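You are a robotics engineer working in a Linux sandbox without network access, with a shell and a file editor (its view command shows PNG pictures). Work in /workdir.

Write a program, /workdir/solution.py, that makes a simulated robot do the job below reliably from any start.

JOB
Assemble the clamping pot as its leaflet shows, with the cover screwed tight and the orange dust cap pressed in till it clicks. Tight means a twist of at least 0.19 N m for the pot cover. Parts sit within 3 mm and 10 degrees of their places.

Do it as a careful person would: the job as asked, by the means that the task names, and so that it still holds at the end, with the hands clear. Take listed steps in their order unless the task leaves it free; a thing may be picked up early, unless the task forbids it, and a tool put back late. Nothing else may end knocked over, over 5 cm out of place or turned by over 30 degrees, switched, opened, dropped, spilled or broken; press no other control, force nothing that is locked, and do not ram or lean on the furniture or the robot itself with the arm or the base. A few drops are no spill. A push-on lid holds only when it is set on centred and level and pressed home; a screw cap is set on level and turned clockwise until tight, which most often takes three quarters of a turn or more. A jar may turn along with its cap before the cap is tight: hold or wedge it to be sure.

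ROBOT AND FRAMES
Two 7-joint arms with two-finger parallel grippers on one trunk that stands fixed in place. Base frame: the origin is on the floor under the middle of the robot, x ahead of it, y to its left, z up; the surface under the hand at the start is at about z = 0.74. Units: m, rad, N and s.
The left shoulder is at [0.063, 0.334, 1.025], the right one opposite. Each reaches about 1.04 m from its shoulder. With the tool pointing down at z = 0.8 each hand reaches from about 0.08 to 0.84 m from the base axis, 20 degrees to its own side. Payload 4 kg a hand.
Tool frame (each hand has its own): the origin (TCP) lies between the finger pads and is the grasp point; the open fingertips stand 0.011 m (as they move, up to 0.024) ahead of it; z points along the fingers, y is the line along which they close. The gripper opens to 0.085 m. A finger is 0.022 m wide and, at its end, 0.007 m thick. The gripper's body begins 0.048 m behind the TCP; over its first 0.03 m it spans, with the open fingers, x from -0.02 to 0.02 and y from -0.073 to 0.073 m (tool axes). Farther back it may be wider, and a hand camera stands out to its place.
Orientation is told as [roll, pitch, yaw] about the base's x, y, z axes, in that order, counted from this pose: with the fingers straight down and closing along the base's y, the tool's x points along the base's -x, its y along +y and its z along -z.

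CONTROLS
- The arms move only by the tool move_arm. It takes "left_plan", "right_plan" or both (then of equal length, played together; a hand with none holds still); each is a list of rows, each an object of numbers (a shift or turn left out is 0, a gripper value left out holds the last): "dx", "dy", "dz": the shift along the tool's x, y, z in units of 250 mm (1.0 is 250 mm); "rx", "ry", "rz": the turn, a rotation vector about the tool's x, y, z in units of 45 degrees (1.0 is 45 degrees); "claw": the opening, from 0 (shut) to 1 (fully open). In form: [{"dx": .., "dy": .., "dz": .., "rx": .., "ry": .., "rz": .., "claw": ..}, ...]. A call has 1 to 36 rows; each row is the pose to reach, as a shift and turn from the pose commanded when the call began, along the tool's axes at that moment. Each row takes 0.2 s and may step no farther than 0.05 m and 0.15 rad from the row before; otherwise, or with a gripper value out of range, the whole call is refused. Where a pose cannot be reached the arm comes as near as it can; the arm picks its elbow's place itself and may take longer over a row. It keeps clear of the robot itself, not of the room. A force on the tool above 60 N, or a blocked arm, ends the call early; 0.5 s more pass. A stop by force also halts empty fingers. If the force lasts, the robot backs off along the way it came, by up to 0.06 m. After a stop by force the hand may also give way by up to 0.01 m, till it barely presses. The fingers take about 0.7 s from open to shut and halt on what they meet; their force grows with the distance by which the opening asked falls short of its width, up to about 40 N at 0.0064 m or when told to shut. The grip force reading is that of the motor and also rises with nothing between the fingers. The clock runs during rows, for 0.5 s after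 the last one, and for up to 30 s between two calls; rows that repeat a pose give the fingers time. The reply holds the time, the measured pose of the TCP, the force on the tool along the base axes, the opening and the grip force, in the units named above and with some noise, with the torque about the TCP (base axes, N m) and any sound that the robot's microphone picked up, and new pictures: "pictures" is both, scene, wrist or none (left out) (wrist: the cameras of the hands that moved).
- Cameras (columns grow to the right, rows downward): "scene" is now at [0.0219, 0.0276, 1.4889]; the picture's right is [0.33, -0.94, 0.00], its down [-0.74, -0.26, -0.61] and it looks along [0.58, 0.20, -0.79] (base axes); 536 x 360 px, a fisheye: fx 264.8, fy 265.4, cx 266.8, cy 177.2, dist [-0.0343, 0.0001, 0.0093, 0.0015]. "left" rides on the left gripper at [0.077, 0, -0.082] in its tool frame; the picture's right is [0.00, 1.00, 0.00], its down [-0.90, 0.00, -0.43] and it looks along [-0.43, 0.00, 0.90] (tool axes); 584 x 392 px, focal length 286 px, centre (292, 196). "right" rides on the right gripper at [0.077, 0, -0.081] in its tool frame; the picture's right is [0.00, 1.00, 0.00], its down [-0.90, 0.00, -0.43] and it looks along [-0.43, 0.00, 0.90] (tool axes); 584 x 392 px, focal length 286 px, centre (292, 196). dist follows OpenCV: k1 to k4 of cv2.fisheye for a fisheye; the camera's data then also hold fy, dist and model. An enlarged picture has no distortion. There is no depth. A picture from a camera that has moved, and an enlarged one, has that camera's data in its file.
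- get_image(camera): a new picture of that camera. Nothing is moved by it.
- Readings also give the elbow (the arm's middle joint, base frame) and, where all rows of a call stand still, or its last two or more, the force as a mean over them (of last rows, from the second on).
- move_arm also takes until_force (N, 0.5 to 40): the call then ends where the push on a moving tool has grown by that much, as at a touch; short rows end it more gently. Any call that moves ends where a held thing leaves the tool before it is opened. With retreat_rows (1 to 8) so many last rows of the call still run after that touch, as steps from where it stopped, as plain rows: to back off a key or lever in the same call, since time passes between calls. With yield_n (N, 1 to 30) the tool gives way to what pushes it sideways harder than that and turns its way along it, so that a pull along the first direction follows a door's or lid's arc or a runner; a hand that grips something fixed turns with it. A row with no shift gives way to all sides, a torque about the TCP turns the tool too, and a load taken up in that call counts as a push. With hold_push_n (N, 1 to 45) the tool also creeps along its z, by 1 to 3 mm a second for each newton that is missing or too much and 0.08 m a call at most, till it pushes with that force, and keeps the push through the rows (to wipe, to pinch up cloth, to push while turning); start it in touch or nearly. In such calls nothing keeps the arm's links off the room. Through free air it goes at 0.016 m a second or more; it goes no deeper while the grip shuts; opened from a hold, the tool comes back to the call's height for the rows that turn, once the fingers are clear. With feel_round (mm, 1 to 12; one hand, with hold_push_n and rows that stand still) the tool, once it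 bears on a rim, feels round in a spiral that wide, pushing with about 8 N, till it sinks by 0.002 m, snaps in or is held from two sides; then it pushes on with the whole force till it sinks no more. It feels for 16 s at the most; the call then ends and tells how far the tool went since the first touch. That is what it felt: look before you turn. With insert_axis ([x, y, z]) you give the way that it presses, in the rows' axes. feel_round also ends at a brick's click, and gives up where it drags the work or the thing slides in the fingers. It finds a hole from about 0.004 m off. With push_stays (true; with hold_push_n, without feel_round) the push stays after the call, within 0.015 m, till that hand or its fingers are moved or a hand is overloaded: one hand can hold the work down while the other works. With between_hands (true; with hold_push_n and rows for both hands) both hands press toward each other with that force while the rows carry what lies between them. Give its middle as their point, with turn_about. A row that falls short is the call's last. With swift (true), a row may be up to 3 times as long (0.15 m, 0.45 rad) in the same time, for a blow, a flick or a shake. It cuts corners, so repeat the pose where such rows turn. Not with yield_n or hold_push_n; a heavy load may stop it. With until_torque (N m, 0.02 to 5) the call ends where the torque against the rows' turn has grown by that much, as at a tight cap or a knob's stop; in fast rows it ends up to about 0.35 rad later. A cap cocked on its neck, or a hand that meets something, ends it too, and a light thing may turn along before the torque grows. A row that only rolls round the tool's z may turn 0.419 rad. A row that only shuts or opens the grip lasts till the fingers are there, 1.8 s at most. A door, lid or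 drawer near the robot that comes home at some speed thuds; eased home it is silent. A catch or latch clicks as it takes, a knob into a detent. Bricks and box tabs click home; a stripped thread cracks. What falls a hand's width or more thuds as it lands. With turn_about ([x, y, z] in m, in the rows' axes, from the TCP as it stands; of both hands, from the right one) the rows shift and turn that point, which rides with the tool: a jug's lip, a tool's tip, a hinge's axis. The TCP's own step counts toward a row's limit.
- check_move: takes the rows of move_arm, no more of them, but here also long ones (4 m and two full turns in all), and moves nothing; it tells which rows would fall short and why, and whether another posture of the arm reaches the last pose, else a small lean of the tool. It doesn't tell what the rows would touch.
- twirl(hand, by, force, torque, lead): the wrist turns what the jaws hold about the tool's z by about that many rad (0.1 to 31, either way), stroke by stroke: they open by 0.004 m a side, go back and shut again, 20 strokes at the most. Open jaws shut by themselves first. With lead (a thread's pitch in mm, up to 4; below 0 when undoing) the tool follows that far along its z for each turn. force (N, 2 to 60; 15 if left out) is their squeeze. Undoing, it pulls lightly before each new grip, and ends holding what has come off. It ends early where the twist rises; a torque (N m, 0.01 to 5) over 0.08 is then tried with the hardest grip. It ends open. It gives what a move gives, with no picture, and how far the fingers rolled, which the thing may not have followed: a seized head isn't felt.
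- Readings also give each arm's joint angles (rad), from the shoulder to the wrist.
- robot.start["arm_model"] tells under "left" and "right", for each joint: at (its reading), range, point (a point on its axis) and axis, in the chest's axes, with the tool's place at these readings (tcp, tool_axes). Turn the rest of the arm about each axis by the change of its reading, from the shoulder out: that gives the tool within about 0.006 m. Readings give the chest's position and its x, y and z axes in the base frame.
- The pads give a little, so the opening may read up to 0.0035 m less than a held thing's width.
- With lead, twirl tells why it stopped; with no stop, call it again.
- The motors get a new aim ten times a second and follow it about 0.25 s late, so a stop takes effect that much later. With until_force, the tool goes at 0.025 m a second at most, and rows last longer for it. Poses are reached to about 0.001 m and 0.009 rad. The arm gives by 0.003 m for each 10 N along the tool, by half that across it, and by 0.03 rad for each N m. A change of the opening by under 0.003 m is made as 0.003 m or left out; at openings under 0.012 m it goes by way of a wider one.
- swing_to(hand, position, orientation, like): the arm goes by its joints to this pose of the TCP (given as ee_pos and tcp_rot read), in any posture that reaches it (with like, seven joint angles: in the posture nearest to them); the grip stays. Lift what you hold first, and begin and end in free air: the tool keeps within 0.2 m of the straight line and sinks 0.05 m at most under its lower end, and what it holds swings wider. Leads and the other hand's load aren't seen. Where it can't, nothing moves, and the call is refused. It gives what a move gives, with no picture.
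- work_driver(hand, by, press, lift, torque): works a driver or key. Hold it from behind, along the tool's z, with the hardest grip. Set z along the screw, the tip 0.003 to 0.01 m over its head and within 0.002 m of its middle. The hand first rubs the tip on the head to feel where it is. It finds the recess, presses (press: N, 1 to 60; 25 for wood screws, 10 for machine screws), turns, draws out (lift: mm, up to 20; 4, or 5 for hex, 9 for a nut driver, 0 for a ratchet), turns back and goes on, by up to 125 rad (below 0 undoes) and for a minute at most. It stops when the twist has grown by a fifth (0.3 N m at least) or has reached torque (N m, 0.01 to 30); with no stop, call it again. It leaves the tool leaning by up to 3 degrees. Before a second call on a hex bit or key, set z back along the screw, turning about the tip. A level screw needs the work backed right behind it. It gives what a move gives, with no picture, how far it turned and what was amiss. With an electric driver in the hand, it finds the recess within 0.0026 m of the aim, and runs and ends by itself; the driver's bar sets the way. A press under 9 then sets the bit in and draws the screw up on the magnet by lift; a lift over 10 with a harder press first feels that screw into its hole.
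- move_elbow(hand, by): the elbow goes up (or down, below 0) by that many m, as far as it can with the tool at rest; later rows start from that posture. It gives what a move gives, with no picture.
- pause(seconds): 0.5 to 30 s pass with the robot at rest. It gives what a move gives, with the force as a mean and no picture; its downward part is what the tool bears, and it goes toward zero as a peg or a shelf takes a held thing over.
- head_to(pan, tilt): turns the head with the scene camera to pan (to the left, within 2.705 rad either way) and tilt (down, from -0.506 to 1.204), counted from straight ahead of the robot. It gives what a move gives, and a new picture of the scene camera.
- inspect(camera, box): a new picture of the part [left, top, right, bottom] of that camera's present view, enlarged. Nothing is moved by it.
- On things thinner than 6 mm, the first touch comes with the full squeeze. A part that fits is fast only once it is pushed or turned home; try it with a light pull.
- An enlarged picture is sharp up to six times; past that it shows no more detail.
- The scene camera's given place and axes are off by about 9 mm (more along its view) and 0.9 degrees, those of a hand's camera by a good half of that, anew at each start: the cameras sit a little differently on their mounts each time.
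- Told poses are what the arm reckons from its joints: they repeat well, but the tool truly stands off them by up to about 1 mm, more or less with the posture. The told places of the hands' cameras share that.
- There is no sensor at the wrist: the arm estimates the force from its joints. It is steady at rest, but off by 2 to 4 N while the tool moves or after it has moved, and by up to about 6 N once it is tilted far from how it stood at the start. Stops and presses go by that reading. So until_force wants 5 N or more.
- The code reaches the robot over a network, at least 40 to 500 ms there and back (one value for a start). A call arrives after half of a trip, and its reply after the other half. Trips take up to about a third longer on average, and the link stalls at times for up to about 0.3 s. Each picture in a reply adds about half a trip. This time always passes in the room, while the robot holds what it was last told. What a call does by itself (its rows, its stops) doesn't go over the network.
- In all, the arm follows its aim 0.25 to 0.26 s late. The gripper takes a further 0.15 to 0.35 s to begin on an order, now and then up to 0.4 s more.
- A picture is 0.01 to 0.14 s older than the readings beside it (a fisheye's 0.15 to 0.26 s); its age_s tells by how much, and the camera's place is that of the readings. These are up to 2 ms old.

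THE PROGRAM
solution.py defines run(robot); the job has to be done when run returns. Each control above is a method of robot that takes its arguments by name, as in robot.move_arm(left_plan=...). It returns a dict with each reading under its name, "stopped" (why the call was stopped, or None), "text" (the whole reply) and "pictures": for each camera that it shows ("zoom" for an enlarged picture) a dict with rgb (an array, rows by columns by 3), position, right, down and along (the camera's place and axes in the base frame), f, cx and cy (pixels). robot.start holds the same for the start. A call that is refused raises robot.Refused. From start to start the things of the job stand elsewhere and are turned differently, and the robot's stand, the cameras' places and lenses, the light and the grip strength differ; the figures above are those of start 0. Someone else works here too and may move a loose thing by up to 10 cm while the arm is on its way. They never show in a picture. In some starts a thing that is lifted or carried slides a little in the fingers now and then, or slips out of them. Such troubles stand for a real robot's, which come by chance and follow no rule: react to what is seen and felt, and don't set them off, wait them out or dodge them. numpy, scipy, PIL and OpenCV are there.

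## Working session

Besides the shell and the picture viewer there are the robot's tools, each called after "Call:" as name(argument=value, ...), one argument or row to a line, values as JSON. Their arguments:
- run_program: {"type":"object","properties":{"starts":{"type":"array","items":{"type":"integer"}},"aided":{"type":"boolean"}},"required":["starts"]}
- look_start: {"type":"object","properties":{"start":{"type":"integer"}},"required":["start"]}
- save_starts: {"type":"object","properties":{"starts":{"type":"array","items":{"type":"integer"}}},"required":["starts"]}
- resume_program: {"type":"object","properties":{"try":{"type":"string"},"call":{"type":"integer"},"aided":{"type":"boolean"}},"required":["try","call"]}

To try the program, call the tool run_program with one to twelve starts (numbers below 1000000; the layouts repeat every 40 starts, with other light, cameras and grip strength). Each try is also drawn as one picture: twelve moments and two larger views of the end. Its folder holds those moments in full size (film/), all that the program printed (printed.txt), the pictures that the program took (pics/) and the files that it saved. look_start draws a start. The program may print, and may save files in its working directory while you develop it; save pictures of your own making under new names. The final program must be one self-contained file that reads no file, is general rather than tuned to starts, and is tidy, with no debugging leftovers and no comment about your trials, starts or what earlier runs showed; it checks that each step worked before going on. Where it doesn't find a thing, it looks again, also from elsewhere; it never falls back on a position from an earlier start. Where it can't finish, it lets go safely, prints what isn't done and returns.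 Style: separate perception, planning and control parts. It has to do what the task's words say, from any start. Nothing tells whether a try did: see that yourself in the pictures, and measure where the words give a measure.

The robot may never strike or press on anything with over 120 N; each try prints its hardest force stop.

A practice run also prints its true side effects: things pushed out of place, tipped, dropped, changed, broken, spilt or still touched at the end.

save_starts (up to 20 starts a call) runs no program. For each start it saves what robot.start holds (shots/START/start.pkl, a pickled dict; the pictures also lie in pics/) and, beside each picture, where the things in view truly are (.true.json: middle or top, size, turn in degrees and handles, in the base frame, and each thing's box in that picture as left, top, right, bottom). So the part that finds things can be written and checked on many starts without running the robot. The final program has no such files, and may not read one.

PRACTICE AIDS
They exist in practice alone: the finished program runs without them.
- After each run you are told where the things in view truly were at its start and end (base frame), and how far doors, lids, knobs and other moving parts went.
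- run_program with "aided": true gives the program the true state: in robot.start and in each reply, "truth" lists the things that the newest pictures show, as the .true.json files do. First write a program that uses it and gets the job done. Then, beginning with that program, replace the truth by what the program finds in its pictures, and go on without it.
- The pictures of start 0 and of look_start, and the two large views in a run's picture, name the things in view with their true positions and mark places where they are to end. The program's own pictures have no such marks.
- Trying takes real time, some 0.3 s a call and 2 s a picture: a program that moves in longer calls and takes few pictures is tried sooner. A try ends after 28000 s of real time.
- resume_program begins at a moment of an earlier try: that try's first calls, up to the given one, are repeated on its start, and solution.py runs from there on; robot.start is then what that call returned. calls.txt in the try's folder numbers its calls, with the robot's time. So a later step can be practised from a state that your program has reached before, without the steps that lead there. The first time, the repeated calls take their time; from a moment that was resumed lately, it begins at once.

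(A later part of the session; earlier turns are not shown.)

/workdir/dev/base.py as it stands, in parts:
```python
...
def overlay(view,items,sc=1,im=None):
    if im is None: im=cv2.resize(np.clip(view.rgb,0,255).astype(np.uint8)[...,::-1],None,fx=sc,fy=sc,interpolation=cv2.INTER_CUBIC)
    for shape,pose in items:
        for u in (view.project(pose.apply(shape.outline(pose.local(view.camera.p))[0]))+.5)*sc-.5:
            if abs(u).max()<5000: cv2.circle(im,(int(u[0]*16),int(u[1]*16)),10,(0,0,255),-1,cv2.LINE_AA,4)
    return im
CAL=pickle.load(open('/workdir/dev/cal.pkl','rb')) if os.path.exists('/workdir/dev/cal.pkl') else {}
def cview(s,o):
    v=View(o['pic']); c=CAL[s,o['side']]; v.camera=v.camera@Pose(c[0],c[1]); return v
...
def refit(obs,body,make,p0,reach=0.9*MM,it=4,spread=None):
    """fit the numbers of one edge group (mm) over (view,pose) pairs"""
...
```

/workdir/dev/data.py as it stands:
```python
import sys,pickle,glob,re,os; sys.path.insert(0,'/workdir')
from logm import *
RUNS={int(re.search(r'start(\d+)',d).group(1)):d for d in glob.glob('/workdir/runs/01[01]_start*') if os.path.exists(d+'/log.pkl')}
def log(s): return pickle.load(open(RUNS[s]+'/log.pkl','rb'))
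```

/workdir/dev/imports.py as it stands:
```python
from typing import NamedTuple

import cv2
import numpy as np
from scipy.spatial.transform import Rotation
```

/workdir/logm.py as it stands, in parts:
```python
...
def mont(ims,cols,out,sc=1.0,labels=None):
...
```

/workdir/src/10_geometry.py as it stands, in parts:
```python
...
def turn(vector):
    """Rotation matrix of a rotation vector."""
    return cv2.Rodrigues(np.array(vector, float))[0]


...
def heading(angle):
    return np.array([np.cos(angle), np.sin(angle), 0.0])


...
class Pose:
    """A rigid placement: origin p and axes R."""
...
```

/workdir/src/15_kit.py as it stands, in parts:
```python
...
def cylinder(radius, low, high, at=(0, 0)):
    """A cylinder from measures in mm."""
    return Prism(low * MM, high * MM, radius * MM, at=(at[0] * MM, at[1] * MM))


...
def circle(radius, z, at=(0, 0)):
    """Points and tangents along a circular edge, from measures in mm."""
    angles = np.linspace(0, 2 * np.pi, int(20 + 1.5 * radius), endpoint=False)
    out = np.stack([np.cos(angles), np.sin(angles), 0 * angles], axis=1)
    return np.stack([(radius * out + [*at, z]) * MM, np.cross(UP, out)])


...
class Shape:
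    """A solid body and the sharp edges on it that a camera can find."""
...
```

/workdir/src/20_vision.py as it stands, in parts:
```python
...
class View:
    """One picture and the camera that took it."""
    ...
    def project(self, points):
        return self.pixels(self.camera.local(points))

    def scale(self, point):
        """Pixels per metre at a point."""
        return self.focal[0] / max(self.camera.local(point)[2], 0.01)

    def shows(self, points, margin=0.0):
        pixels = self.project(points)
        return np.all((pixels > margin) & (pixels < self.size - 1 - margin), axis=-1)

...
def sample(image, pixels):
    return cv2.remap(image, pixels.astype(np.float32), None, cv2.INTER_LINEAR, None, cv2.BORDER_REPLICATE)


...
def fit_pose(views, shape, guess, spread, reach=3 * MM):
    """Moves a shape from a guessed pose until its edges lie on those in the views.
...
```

View /workdir/v/a.png

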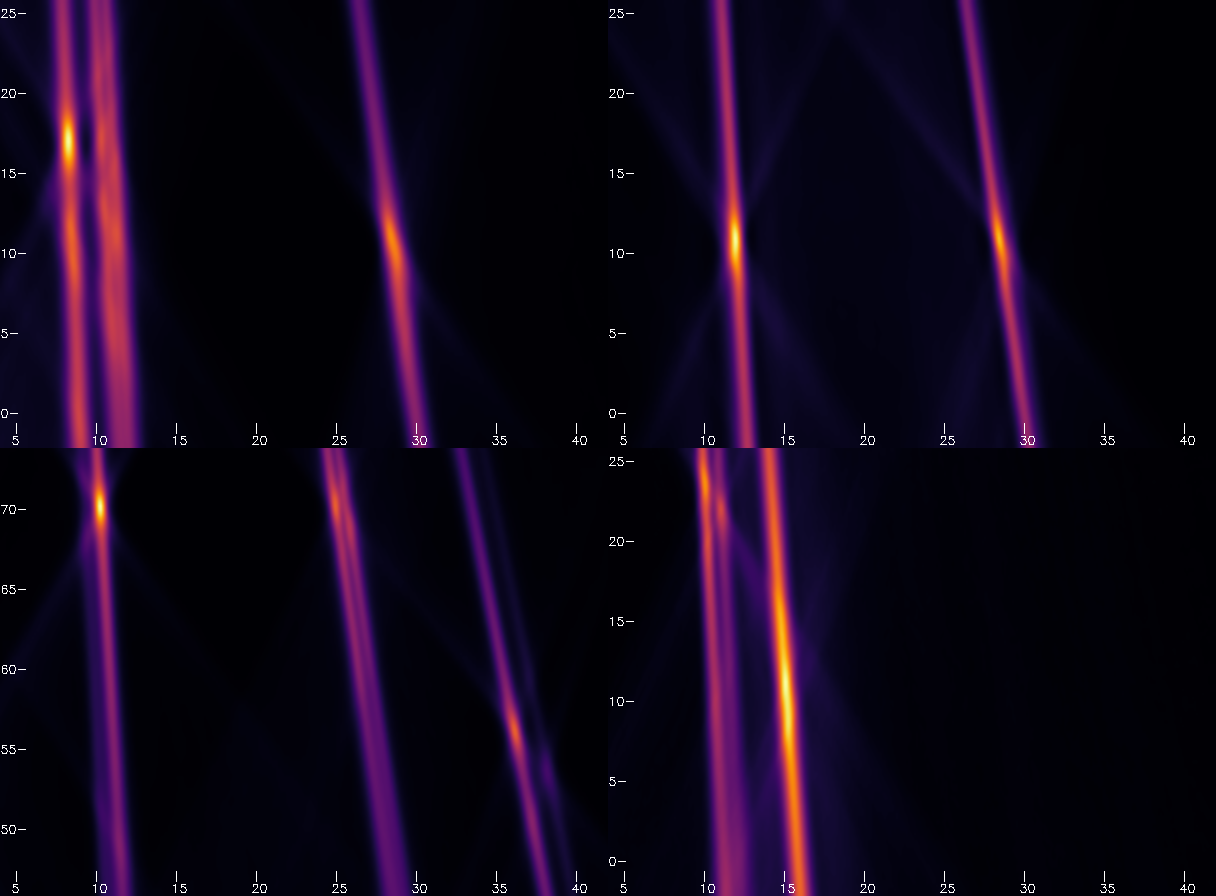

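```bash
cd /workdir; cat > /tmp/a.py <<'E'
import sys; sys.path.insert(0,'/workdir/dev')
from base import *
LOGS={s:log(s) for s in sorted(RUNS)}
pock=lambda r,z,d:np.hstack([circle(r,z,d*heading(k*2*np.pi/3)[:2]) for k in range(3)])
prov={'pot piston':([cylinder(28.3,0,10.5),cylinder(11,10,16.3)],[[28.3,11],[8.2,17],[10.3,17]],[[11,11],[28.5,0.5],[11,16.3]]),
'ball cage':([cylinder(28.7,0,10.5)],[[28.4,11],[12,11]],[[29,0.5]]),
'pot cover':([cylinder(37.5,0,54),cylinder(25,54,69.5)],[[10.2,70],[25,70],[36,56]],[[38,54],[38,0],[26,56]]),
'dust cap':([cylinder(15,8,10),cylinder(11,9,22)],[[10,23],[11,22],[15,10.5]],[[15,8],[11,11]]),
'die spring':([cylinder(6,0,22)],[[6,22],[4,22]],[[6,0]])}
ims=[]
for name,(body,edges,more) in prov.items():
    sh=Shape(name,body,[circle(*e) for e in edges]); obs=[]
    for s,L in LOGS.items():
      for k,(t,o) in enumerate(L):
        if not(t.startswith('top:'+name) and (s,o['side']) in CAL): continue
        t=o['target']; c=np.array(t['centre']); z=c[2]-t['size'][2]/2
        if abs(z-.748)>.0011: continue
        yaw=np.radians(t.get('turn',t.get('yaw',0))+90) if 'cage' in name else 0
        V=[cview(s,o),cview(s,L[k+1][1])]; pose,q=fit_pose(V,sh,Pose([c[0],c[1],.748],turn([0,0,yaw])),[.003,.003,1e-5,1e-5,1e-5,1e-5])
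        obs+=[(v,pose) for v in V]
    print(name,list(t))
    for e in edges+more: print('  ',e,refit(obs,body,circle,e,.6*MM))
    if 'cage' in name: print('  ',refit(obs,body,pock,[6.7,11,20]))
    for v,pose in obs[1:4:2]:
        u=v.project(pose.p+[0,0,body[-1].high*.7]).astype(int); h=int(min(190,v.scale(pose.p)*(sh.radius+.009)))
        im=overlay(v,[(Shape('',body,[circle(*e) for e in edges+more]),pose)],190/h*1.0); u=(u*190/h).astype(int)
        ims.append(cv2.getRectSubPix(im,(380,380),(float(u[0]),float(u[1]))))
mont(ims,4,'v/a.png')
E
python /tmp/a.py 2>&1 | tail -42
```

```text
pot piston ['h', 'o', 'v', 'e', 'r', ':', 's', 't', 'e', 'e', 'l', ' ', 'b', 'a', 'l', 'l', ':', '8']
   [28.3, 11] ([28.36, 11.01], 'med 0.081', 'found 0.92')
   [8.2, 17] ([8.24, 17.01], 'med 0.082', 'found 0.92')
   [10.3, 17] ([10.26, 17.12], 'med 0.084', 'found 0.93')
   [11, 11] ([11.36, 11.49], 'med 0.084', 'found 0.94')
   [28.5, 0.5] ([28.76, 2.66], 'med 0.156', 'found 0.93')
   [11, 16.3] ([11.15, 15.5], 'med 0.072', 'found 0.93')
ball cage ['h', 'o', 'v', 'e', 'r', ':', 's', 't', 'e', 'e', 'l', ' ', 'b', 'a', 'l', 'l', ':', '8']
   [28.4, 11] ([28.37, 11.01], 'med 0.090', 'found 0.94')
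   [12, 11] ([11.91, 10.98], 'med 0.080', 'found 0.93')
   [29, 0.5] ([28.82, -0.23], 'med 0.129', 'found 0.78')
   ([6.8, 10.92, 20.17], 'med 0.111', 'found 0.95')
pot cover ['h', 'o', 'v', 'e', 'r', ':', 's', 't', 'e', 'e', 'l', ' ', 'b', 'a', 'l', 'l', ':', '8']
   [10.2, 70] ([10.2, 70.26], 'med 0.101', 'found 0.87')
   [25, 70] ([24.89, 70.29], 'med 0.106', 'found 0.90')
   [36, 56] ([36.09, 56.28], 'med 0.114', 'found 0.87')
   [38, 54] ([38.13, 53.8], 'med 0.125', 'found 0.85')
   [38, 0] ([38.27, 1.14], 'med 0.162', 'found 0.71')
Traceback (most recent call last):
  File "/tmp/a.py", line 22, in <module>
    for e in edges+more: print('  ',e,refit(obs,body,circle,e,.6*MM))
                                      ~~~~~^^^^^^^^^^^^^^^^^^^^^^^^^
  File "/workdir/dev/base.py", line 19, in refit
    E0=make(*p); D=[(make(*(p+np.eye(len(p))[i]*.01))[0]-E0[0])/.01 for i in range(len(p))]
                     ~~~~~~~~~~~~~~~~~~~~~~~~~~~~~~~~~~~^~~~~~
ValueError: operands could not be broadcast together with shapes (59,3) (58,3) 
```

View /workdir/v/a.png

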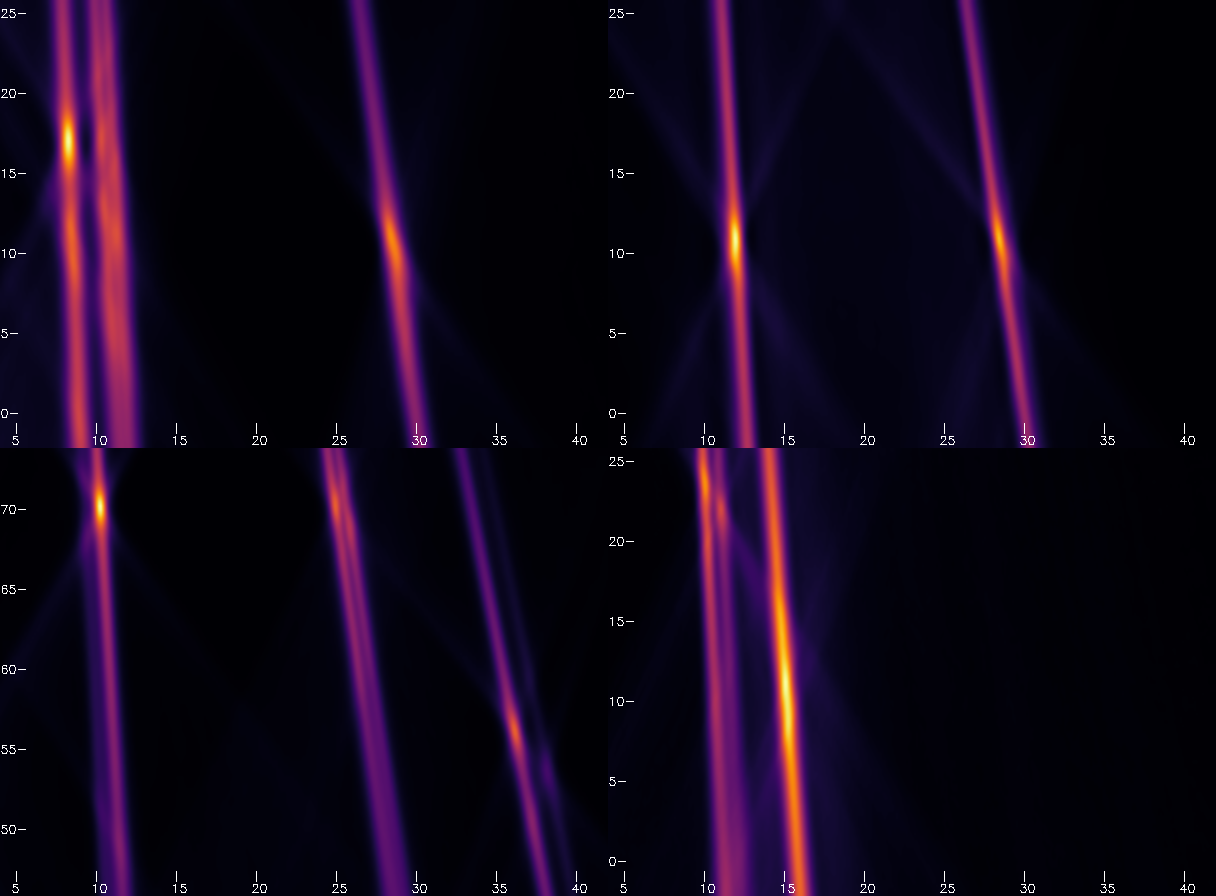

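```bash
cd /workdir; sed -i 's/int(20 + 1.5 \* radius)/20 + round(1.37 * radius)/' src/15_kit.py; sed -i 's/print(name,list(t))/print(name)/' /tmp/a.py; sed -i 's/E0=make(\*p); D=.*/E0=make(*p); D=[(make(*(p+np.eye(len(p))[i]*1e-5))[0]-E0[0])\/1e-5 for i in range(len(p))]/' dev/base.py; python /tmp/a.py 2>&1 | tail -12
```

```text
   [38, 0] ([38.22, 0.83], 'med 0.158', 'found 0.71')
   [26, 56] ([25.96, 57.54], 'med 0.151', 'found 0.71')
dust cap
   [10, 23] ([9.99, 23.56], 'med 0.073', 'found 0.87')
   [11, 22] ([10.98, 22.04], 'med 0.056', 'found 0.89')
   [15, 10.5] ([15.03, 11.08], 'med 0.059', 'found 0.89')
   [15, 8] ([15.2, 8.73], 'med 0.069', 'found 0.89')
   [11, 11] ([11.06, 11.3], 'med 0.125', 'found 0.82')
die spring
   [6, 22] ([5.93, 21.39], 'med 0.108', 'found 0.78')
   [4, 22] ([3.86, 22.16], 'med 0.134', 'found 0.84')
   [6, 0] ([5.89, 1.4], 'med 0.127', 'found 0.89')
```

View /workdir/v/a.png

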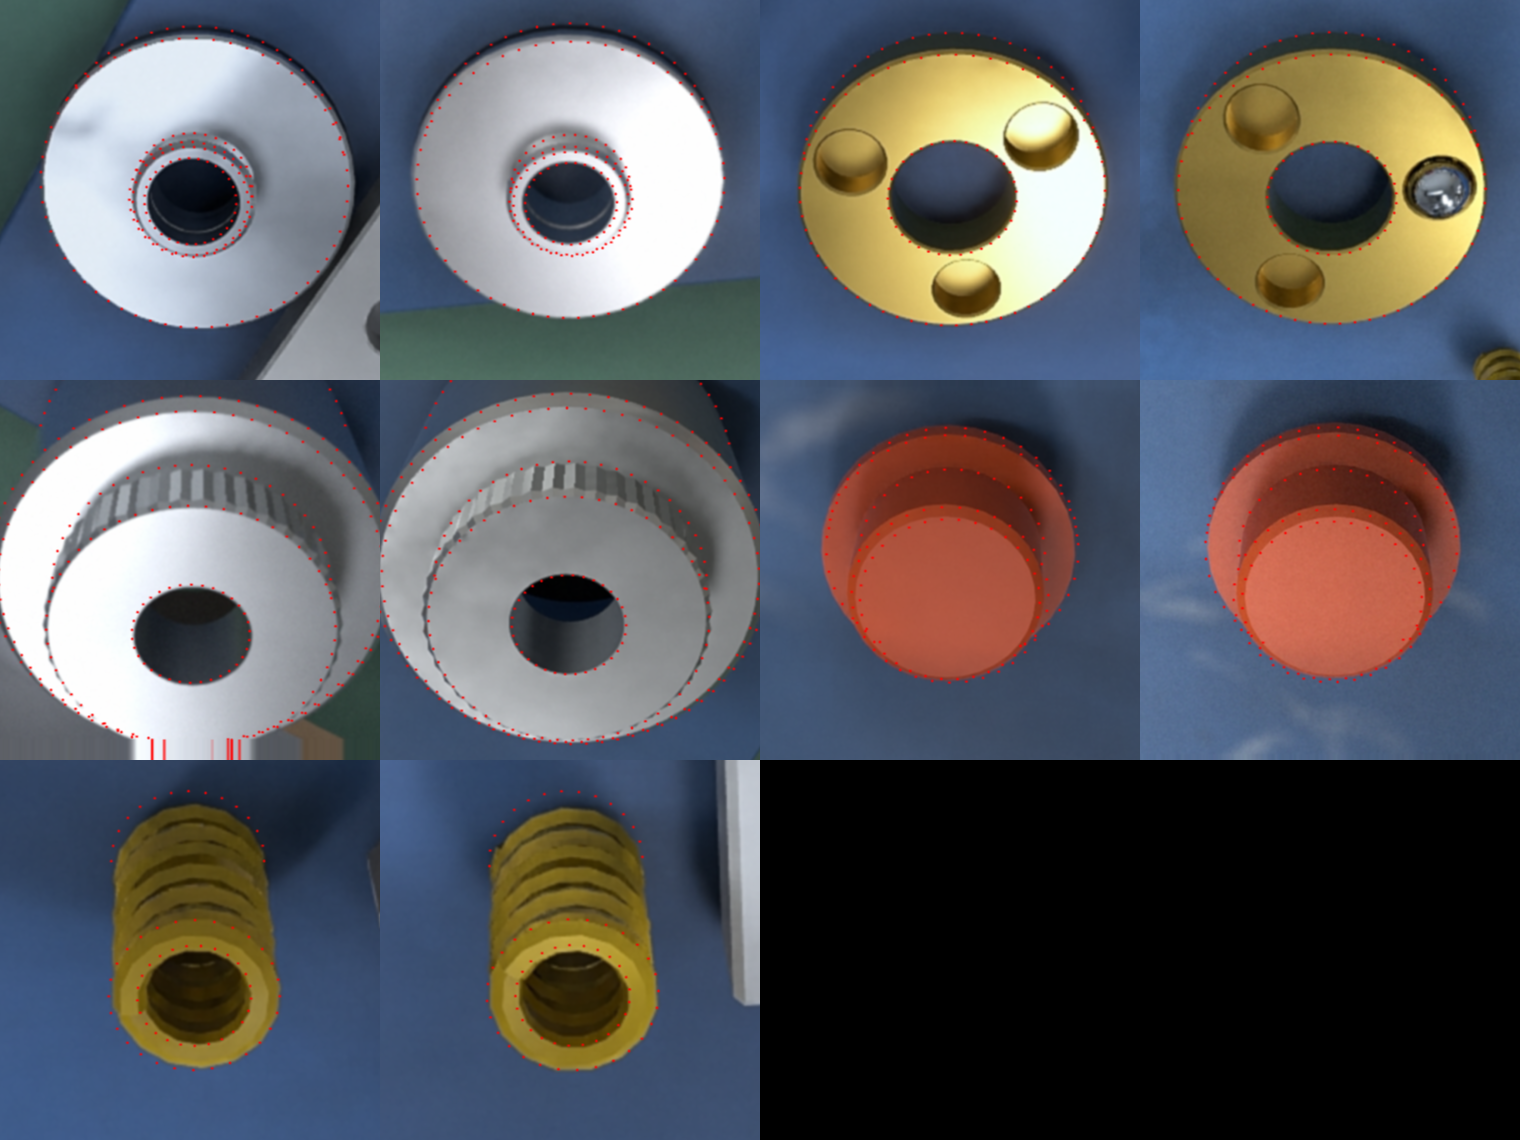

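```bash
cd /workdir; cat > /tmp/a.py <<'E'
import sys; sys.path.insert(0,'/workdir/dev')
from base import *
S={}
def add(k,v,P):
    P=P[v.shows(P,2)]
    if len(P): S.setdefault(k,[]).append(sample(v.rgb,v.project(P)[None])[0])
for s in sorted(RUNS):
    L=log(s); B=np.array([t['centre'] for t in L[0][1]['truth'] if t['name']=='clamping pot base'][0]); B[2]=.748
    v=View(L[0][1]['pic']); g=np.random.rand(60,3)-.5
    add('S board',v,B+[0.0,-.22,0]+g*[.2,.1,0]); add('S mat',v,B+[.2,.08,0]+g*[.05,.03,0]); add('S leaf',v,B+[.27,-.17,.12]+g*[0,.1,.1])
    for t,o in L[1:]:
        if (s,o['side']) not in CAL: continue
        v=cview(s,o)
        if t.startswith('survey'):
            add('board',v,B+[0.0,-.22,0]+g*[.2,.1,0]); add('mat',v,B+[.15,.08,0]+g*[.03,.2,0]); add('rack',v,B+[.032,.21,.012]+g*[.002,.15,0]); add('towel',v,B+[.25,.22,.02]+g*[.04,.04,0]); add('plate',v,B+[.044,0,.012]+g*[.01,.06,0])
        if 'target' in o:
            T=o['target']; c=np.array(T['centre']); n=T['name']
            r,z={'die spring':(5,11),'ball cage':(14,5.5),'dust cap':(6,11),'pot piston':(20,2.5),'pot cover':(17,35),'steel ball':(2.8,3)}[n]
            add(n,v,circle(r,z)[0]+c)
            if n=='die spring' and t[0]=='h': add('spring side',v,c+g*[.005,.005,.012]-[0,0,.003])
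for k,a in S.items():
    a=np.vstack(a); l=np.log(a+10); f=lambda x:np.round(np.percentile(x,[3,15,50,85,97]),2).tolist()
    print('%-12s'%k,'warm',f(l[:,0]-l[:,1]),'blue',f(l[:,2]-l[:,1]),'G',np.percentile(a[:,1],[3,50,97]).astype(int))
E
python /tmp/a.py; python - <<'E'
import json,glob,numpy as np
for s in range(20):
  for f in glob.glob(f'/workdir/shots/{s}/**/*scene*.true.json',recursive=True):
    T=json.load(open(f)); T=T if isinstance(T,list) else T['things']
    B=np.array([t['centre'] for t in T if t['name']=='clamping pot base'][0])
    for t in T:
        if 'leaflet' in t['name'] or 'card' in t['name']: print(s,t['name'],np.round(np.array(t['centre'])-[B[0],B[1],0],2),t['size'],{k:v for k,v in t.items() if k not in('name','centre','size','box')})
E
```

```text
S board      warm [-0.37, -0.34, -0.29, -0.22, 0.01] blue [0.01, 0.26, 0.31, 0.35, 0.37] G [ 65  79 119]
S mat        warm [-0.34, -0.32, -0.27, -0.2, -0.01] blue [-0.19, -0.16, -0.12, -0.07, -0.04] G [ 87 105 151]
S leaf       warm [-0.05, -0.02, 0.03, 0.09, 0.29] blue [-0.09, -0.06, -0.02, 0.01, 0.04] G [ 78 152 188]
board        warm [-0.31, -0.28, -0.25, -0.19, 0.01] blue [-0.01, 0.23, 0.27, 0.31, 0.33] G [ 66  91 189]
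plate        warm [-0.09, -0.07, -0.04, -0.02, 0.01] blue [0.04, 0.05, 0.08, 0.13, 0.14] G [ 47  87 115]
pot cover    warm [-0.07, -0.05, -0.03, 0.0, 0.03] blue [-0.03, -0.02, 0.01, 0.04, 0.05] G [118 189 254]
dust cap     warm [0.58, 0.61, 0.66, 0.72, 0.78] blue [-0.4, -0.33, -0.26, -0.22, -0.19] G [ 60  85 104]
mat          warm [-0.35, -0.34, -0.29, -0.25, -0.01] blue [-0.18, -0.16, -0.11, -0.07, -0.05] G [105 126 161]
rack         warm [-0.04, -0.03, 0.0, 0.03, 0.04] blue [-0.07, -0.04, -0.0, 0.01, 0.04] G [200 227 254]
die spring   warm [-0.25, -0.05, 0.15, 0.21, 0.25] blue [-1.45, -1.19, -0.87, -0.12, 0.26] G [ 38 128 204]
spring side  warm [0.13, 0.15, 0.2, 0.23, 0.27] blue [-1.44, -1.24, -1.05, -0.85, -0.64] G [ 27  90 167]
pot piston   warm [-0.07, -0.06, -0.01, 0.01, 0.02] blue [-0.03, -0.01, 0.0, 0.03, 0.08] G [111 229 254]
ball cage    warm [-0.04, -0.0, 0.11, 0.21, 0.27] blue [-0.89, -0.69, -0.55, -0.16, -0.0] G [ 70 196 254]
steel ball   warm [-0.28, -0.07, -0.03, 0.01, 0.04] blue [-0.04, -0.01, 0.03, 0.08, 0.2] G [ 62 106 238]
4 leaflet [ 0.25 -0.14  0.87] [0.42, 0.193, 0.265] {'yaw': -91.0, 'tilt': 0, 'foot_top_z': [0.74, 1.005]}
9 leaflet [ 0.25 -0.17  0.87] [0.42, 0.193, 0.265] {'yaw': -90.0, 'tilt': 0, 'foot_top_z': [0.74, 1.005]}
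14 leaflet [ 0.28 -0.2   0.87] [0.42, 0.193, 0.265] {'yaw': -104.0, 'tilt': 0, 'foot_top_z': [0.74, 1.005]}
```

```bash
cd /workdir; cat > /tmp/a.py <<'E'
import sys; sys.path.insert(0,'/workdir/dev')
from base import *
ims=[];lab=[]
for s in (13,15,17,18):
    for t,o in log(s):
        if 'spring' in t and (o['target']['centre'][2]<.75 or o['target']['centre'][2]>.761):
            v=cview(s,o); c=np.array(o['target']['centre']); h=int(v.scale(c)*.02); u=v.project(c)
            im=cv2.resize(cv2.getRectSubPix(v.rgb,(2*h,2*h),tuple(map(float,u))),(200,200),interpolation=cv2.INTER_CUBIC)
            l=np.log(np.maximum(im,0)+10); y=np.clip((l[...,1]-l[...,2]-.2)/.5,0,1)*255
            ims+=[im.clip(0,255).astype(np.uint8)[...,::-1].copy(),np.dstack([y]*3).astype(np.uint8)]; lab+=[f'{s}{t[0]}',str(o['target'].get('tilt'))]
mont(ims,8,'v/a.png',1,lab)
E
python /tmp/a.py
```

```text
(no output)
```

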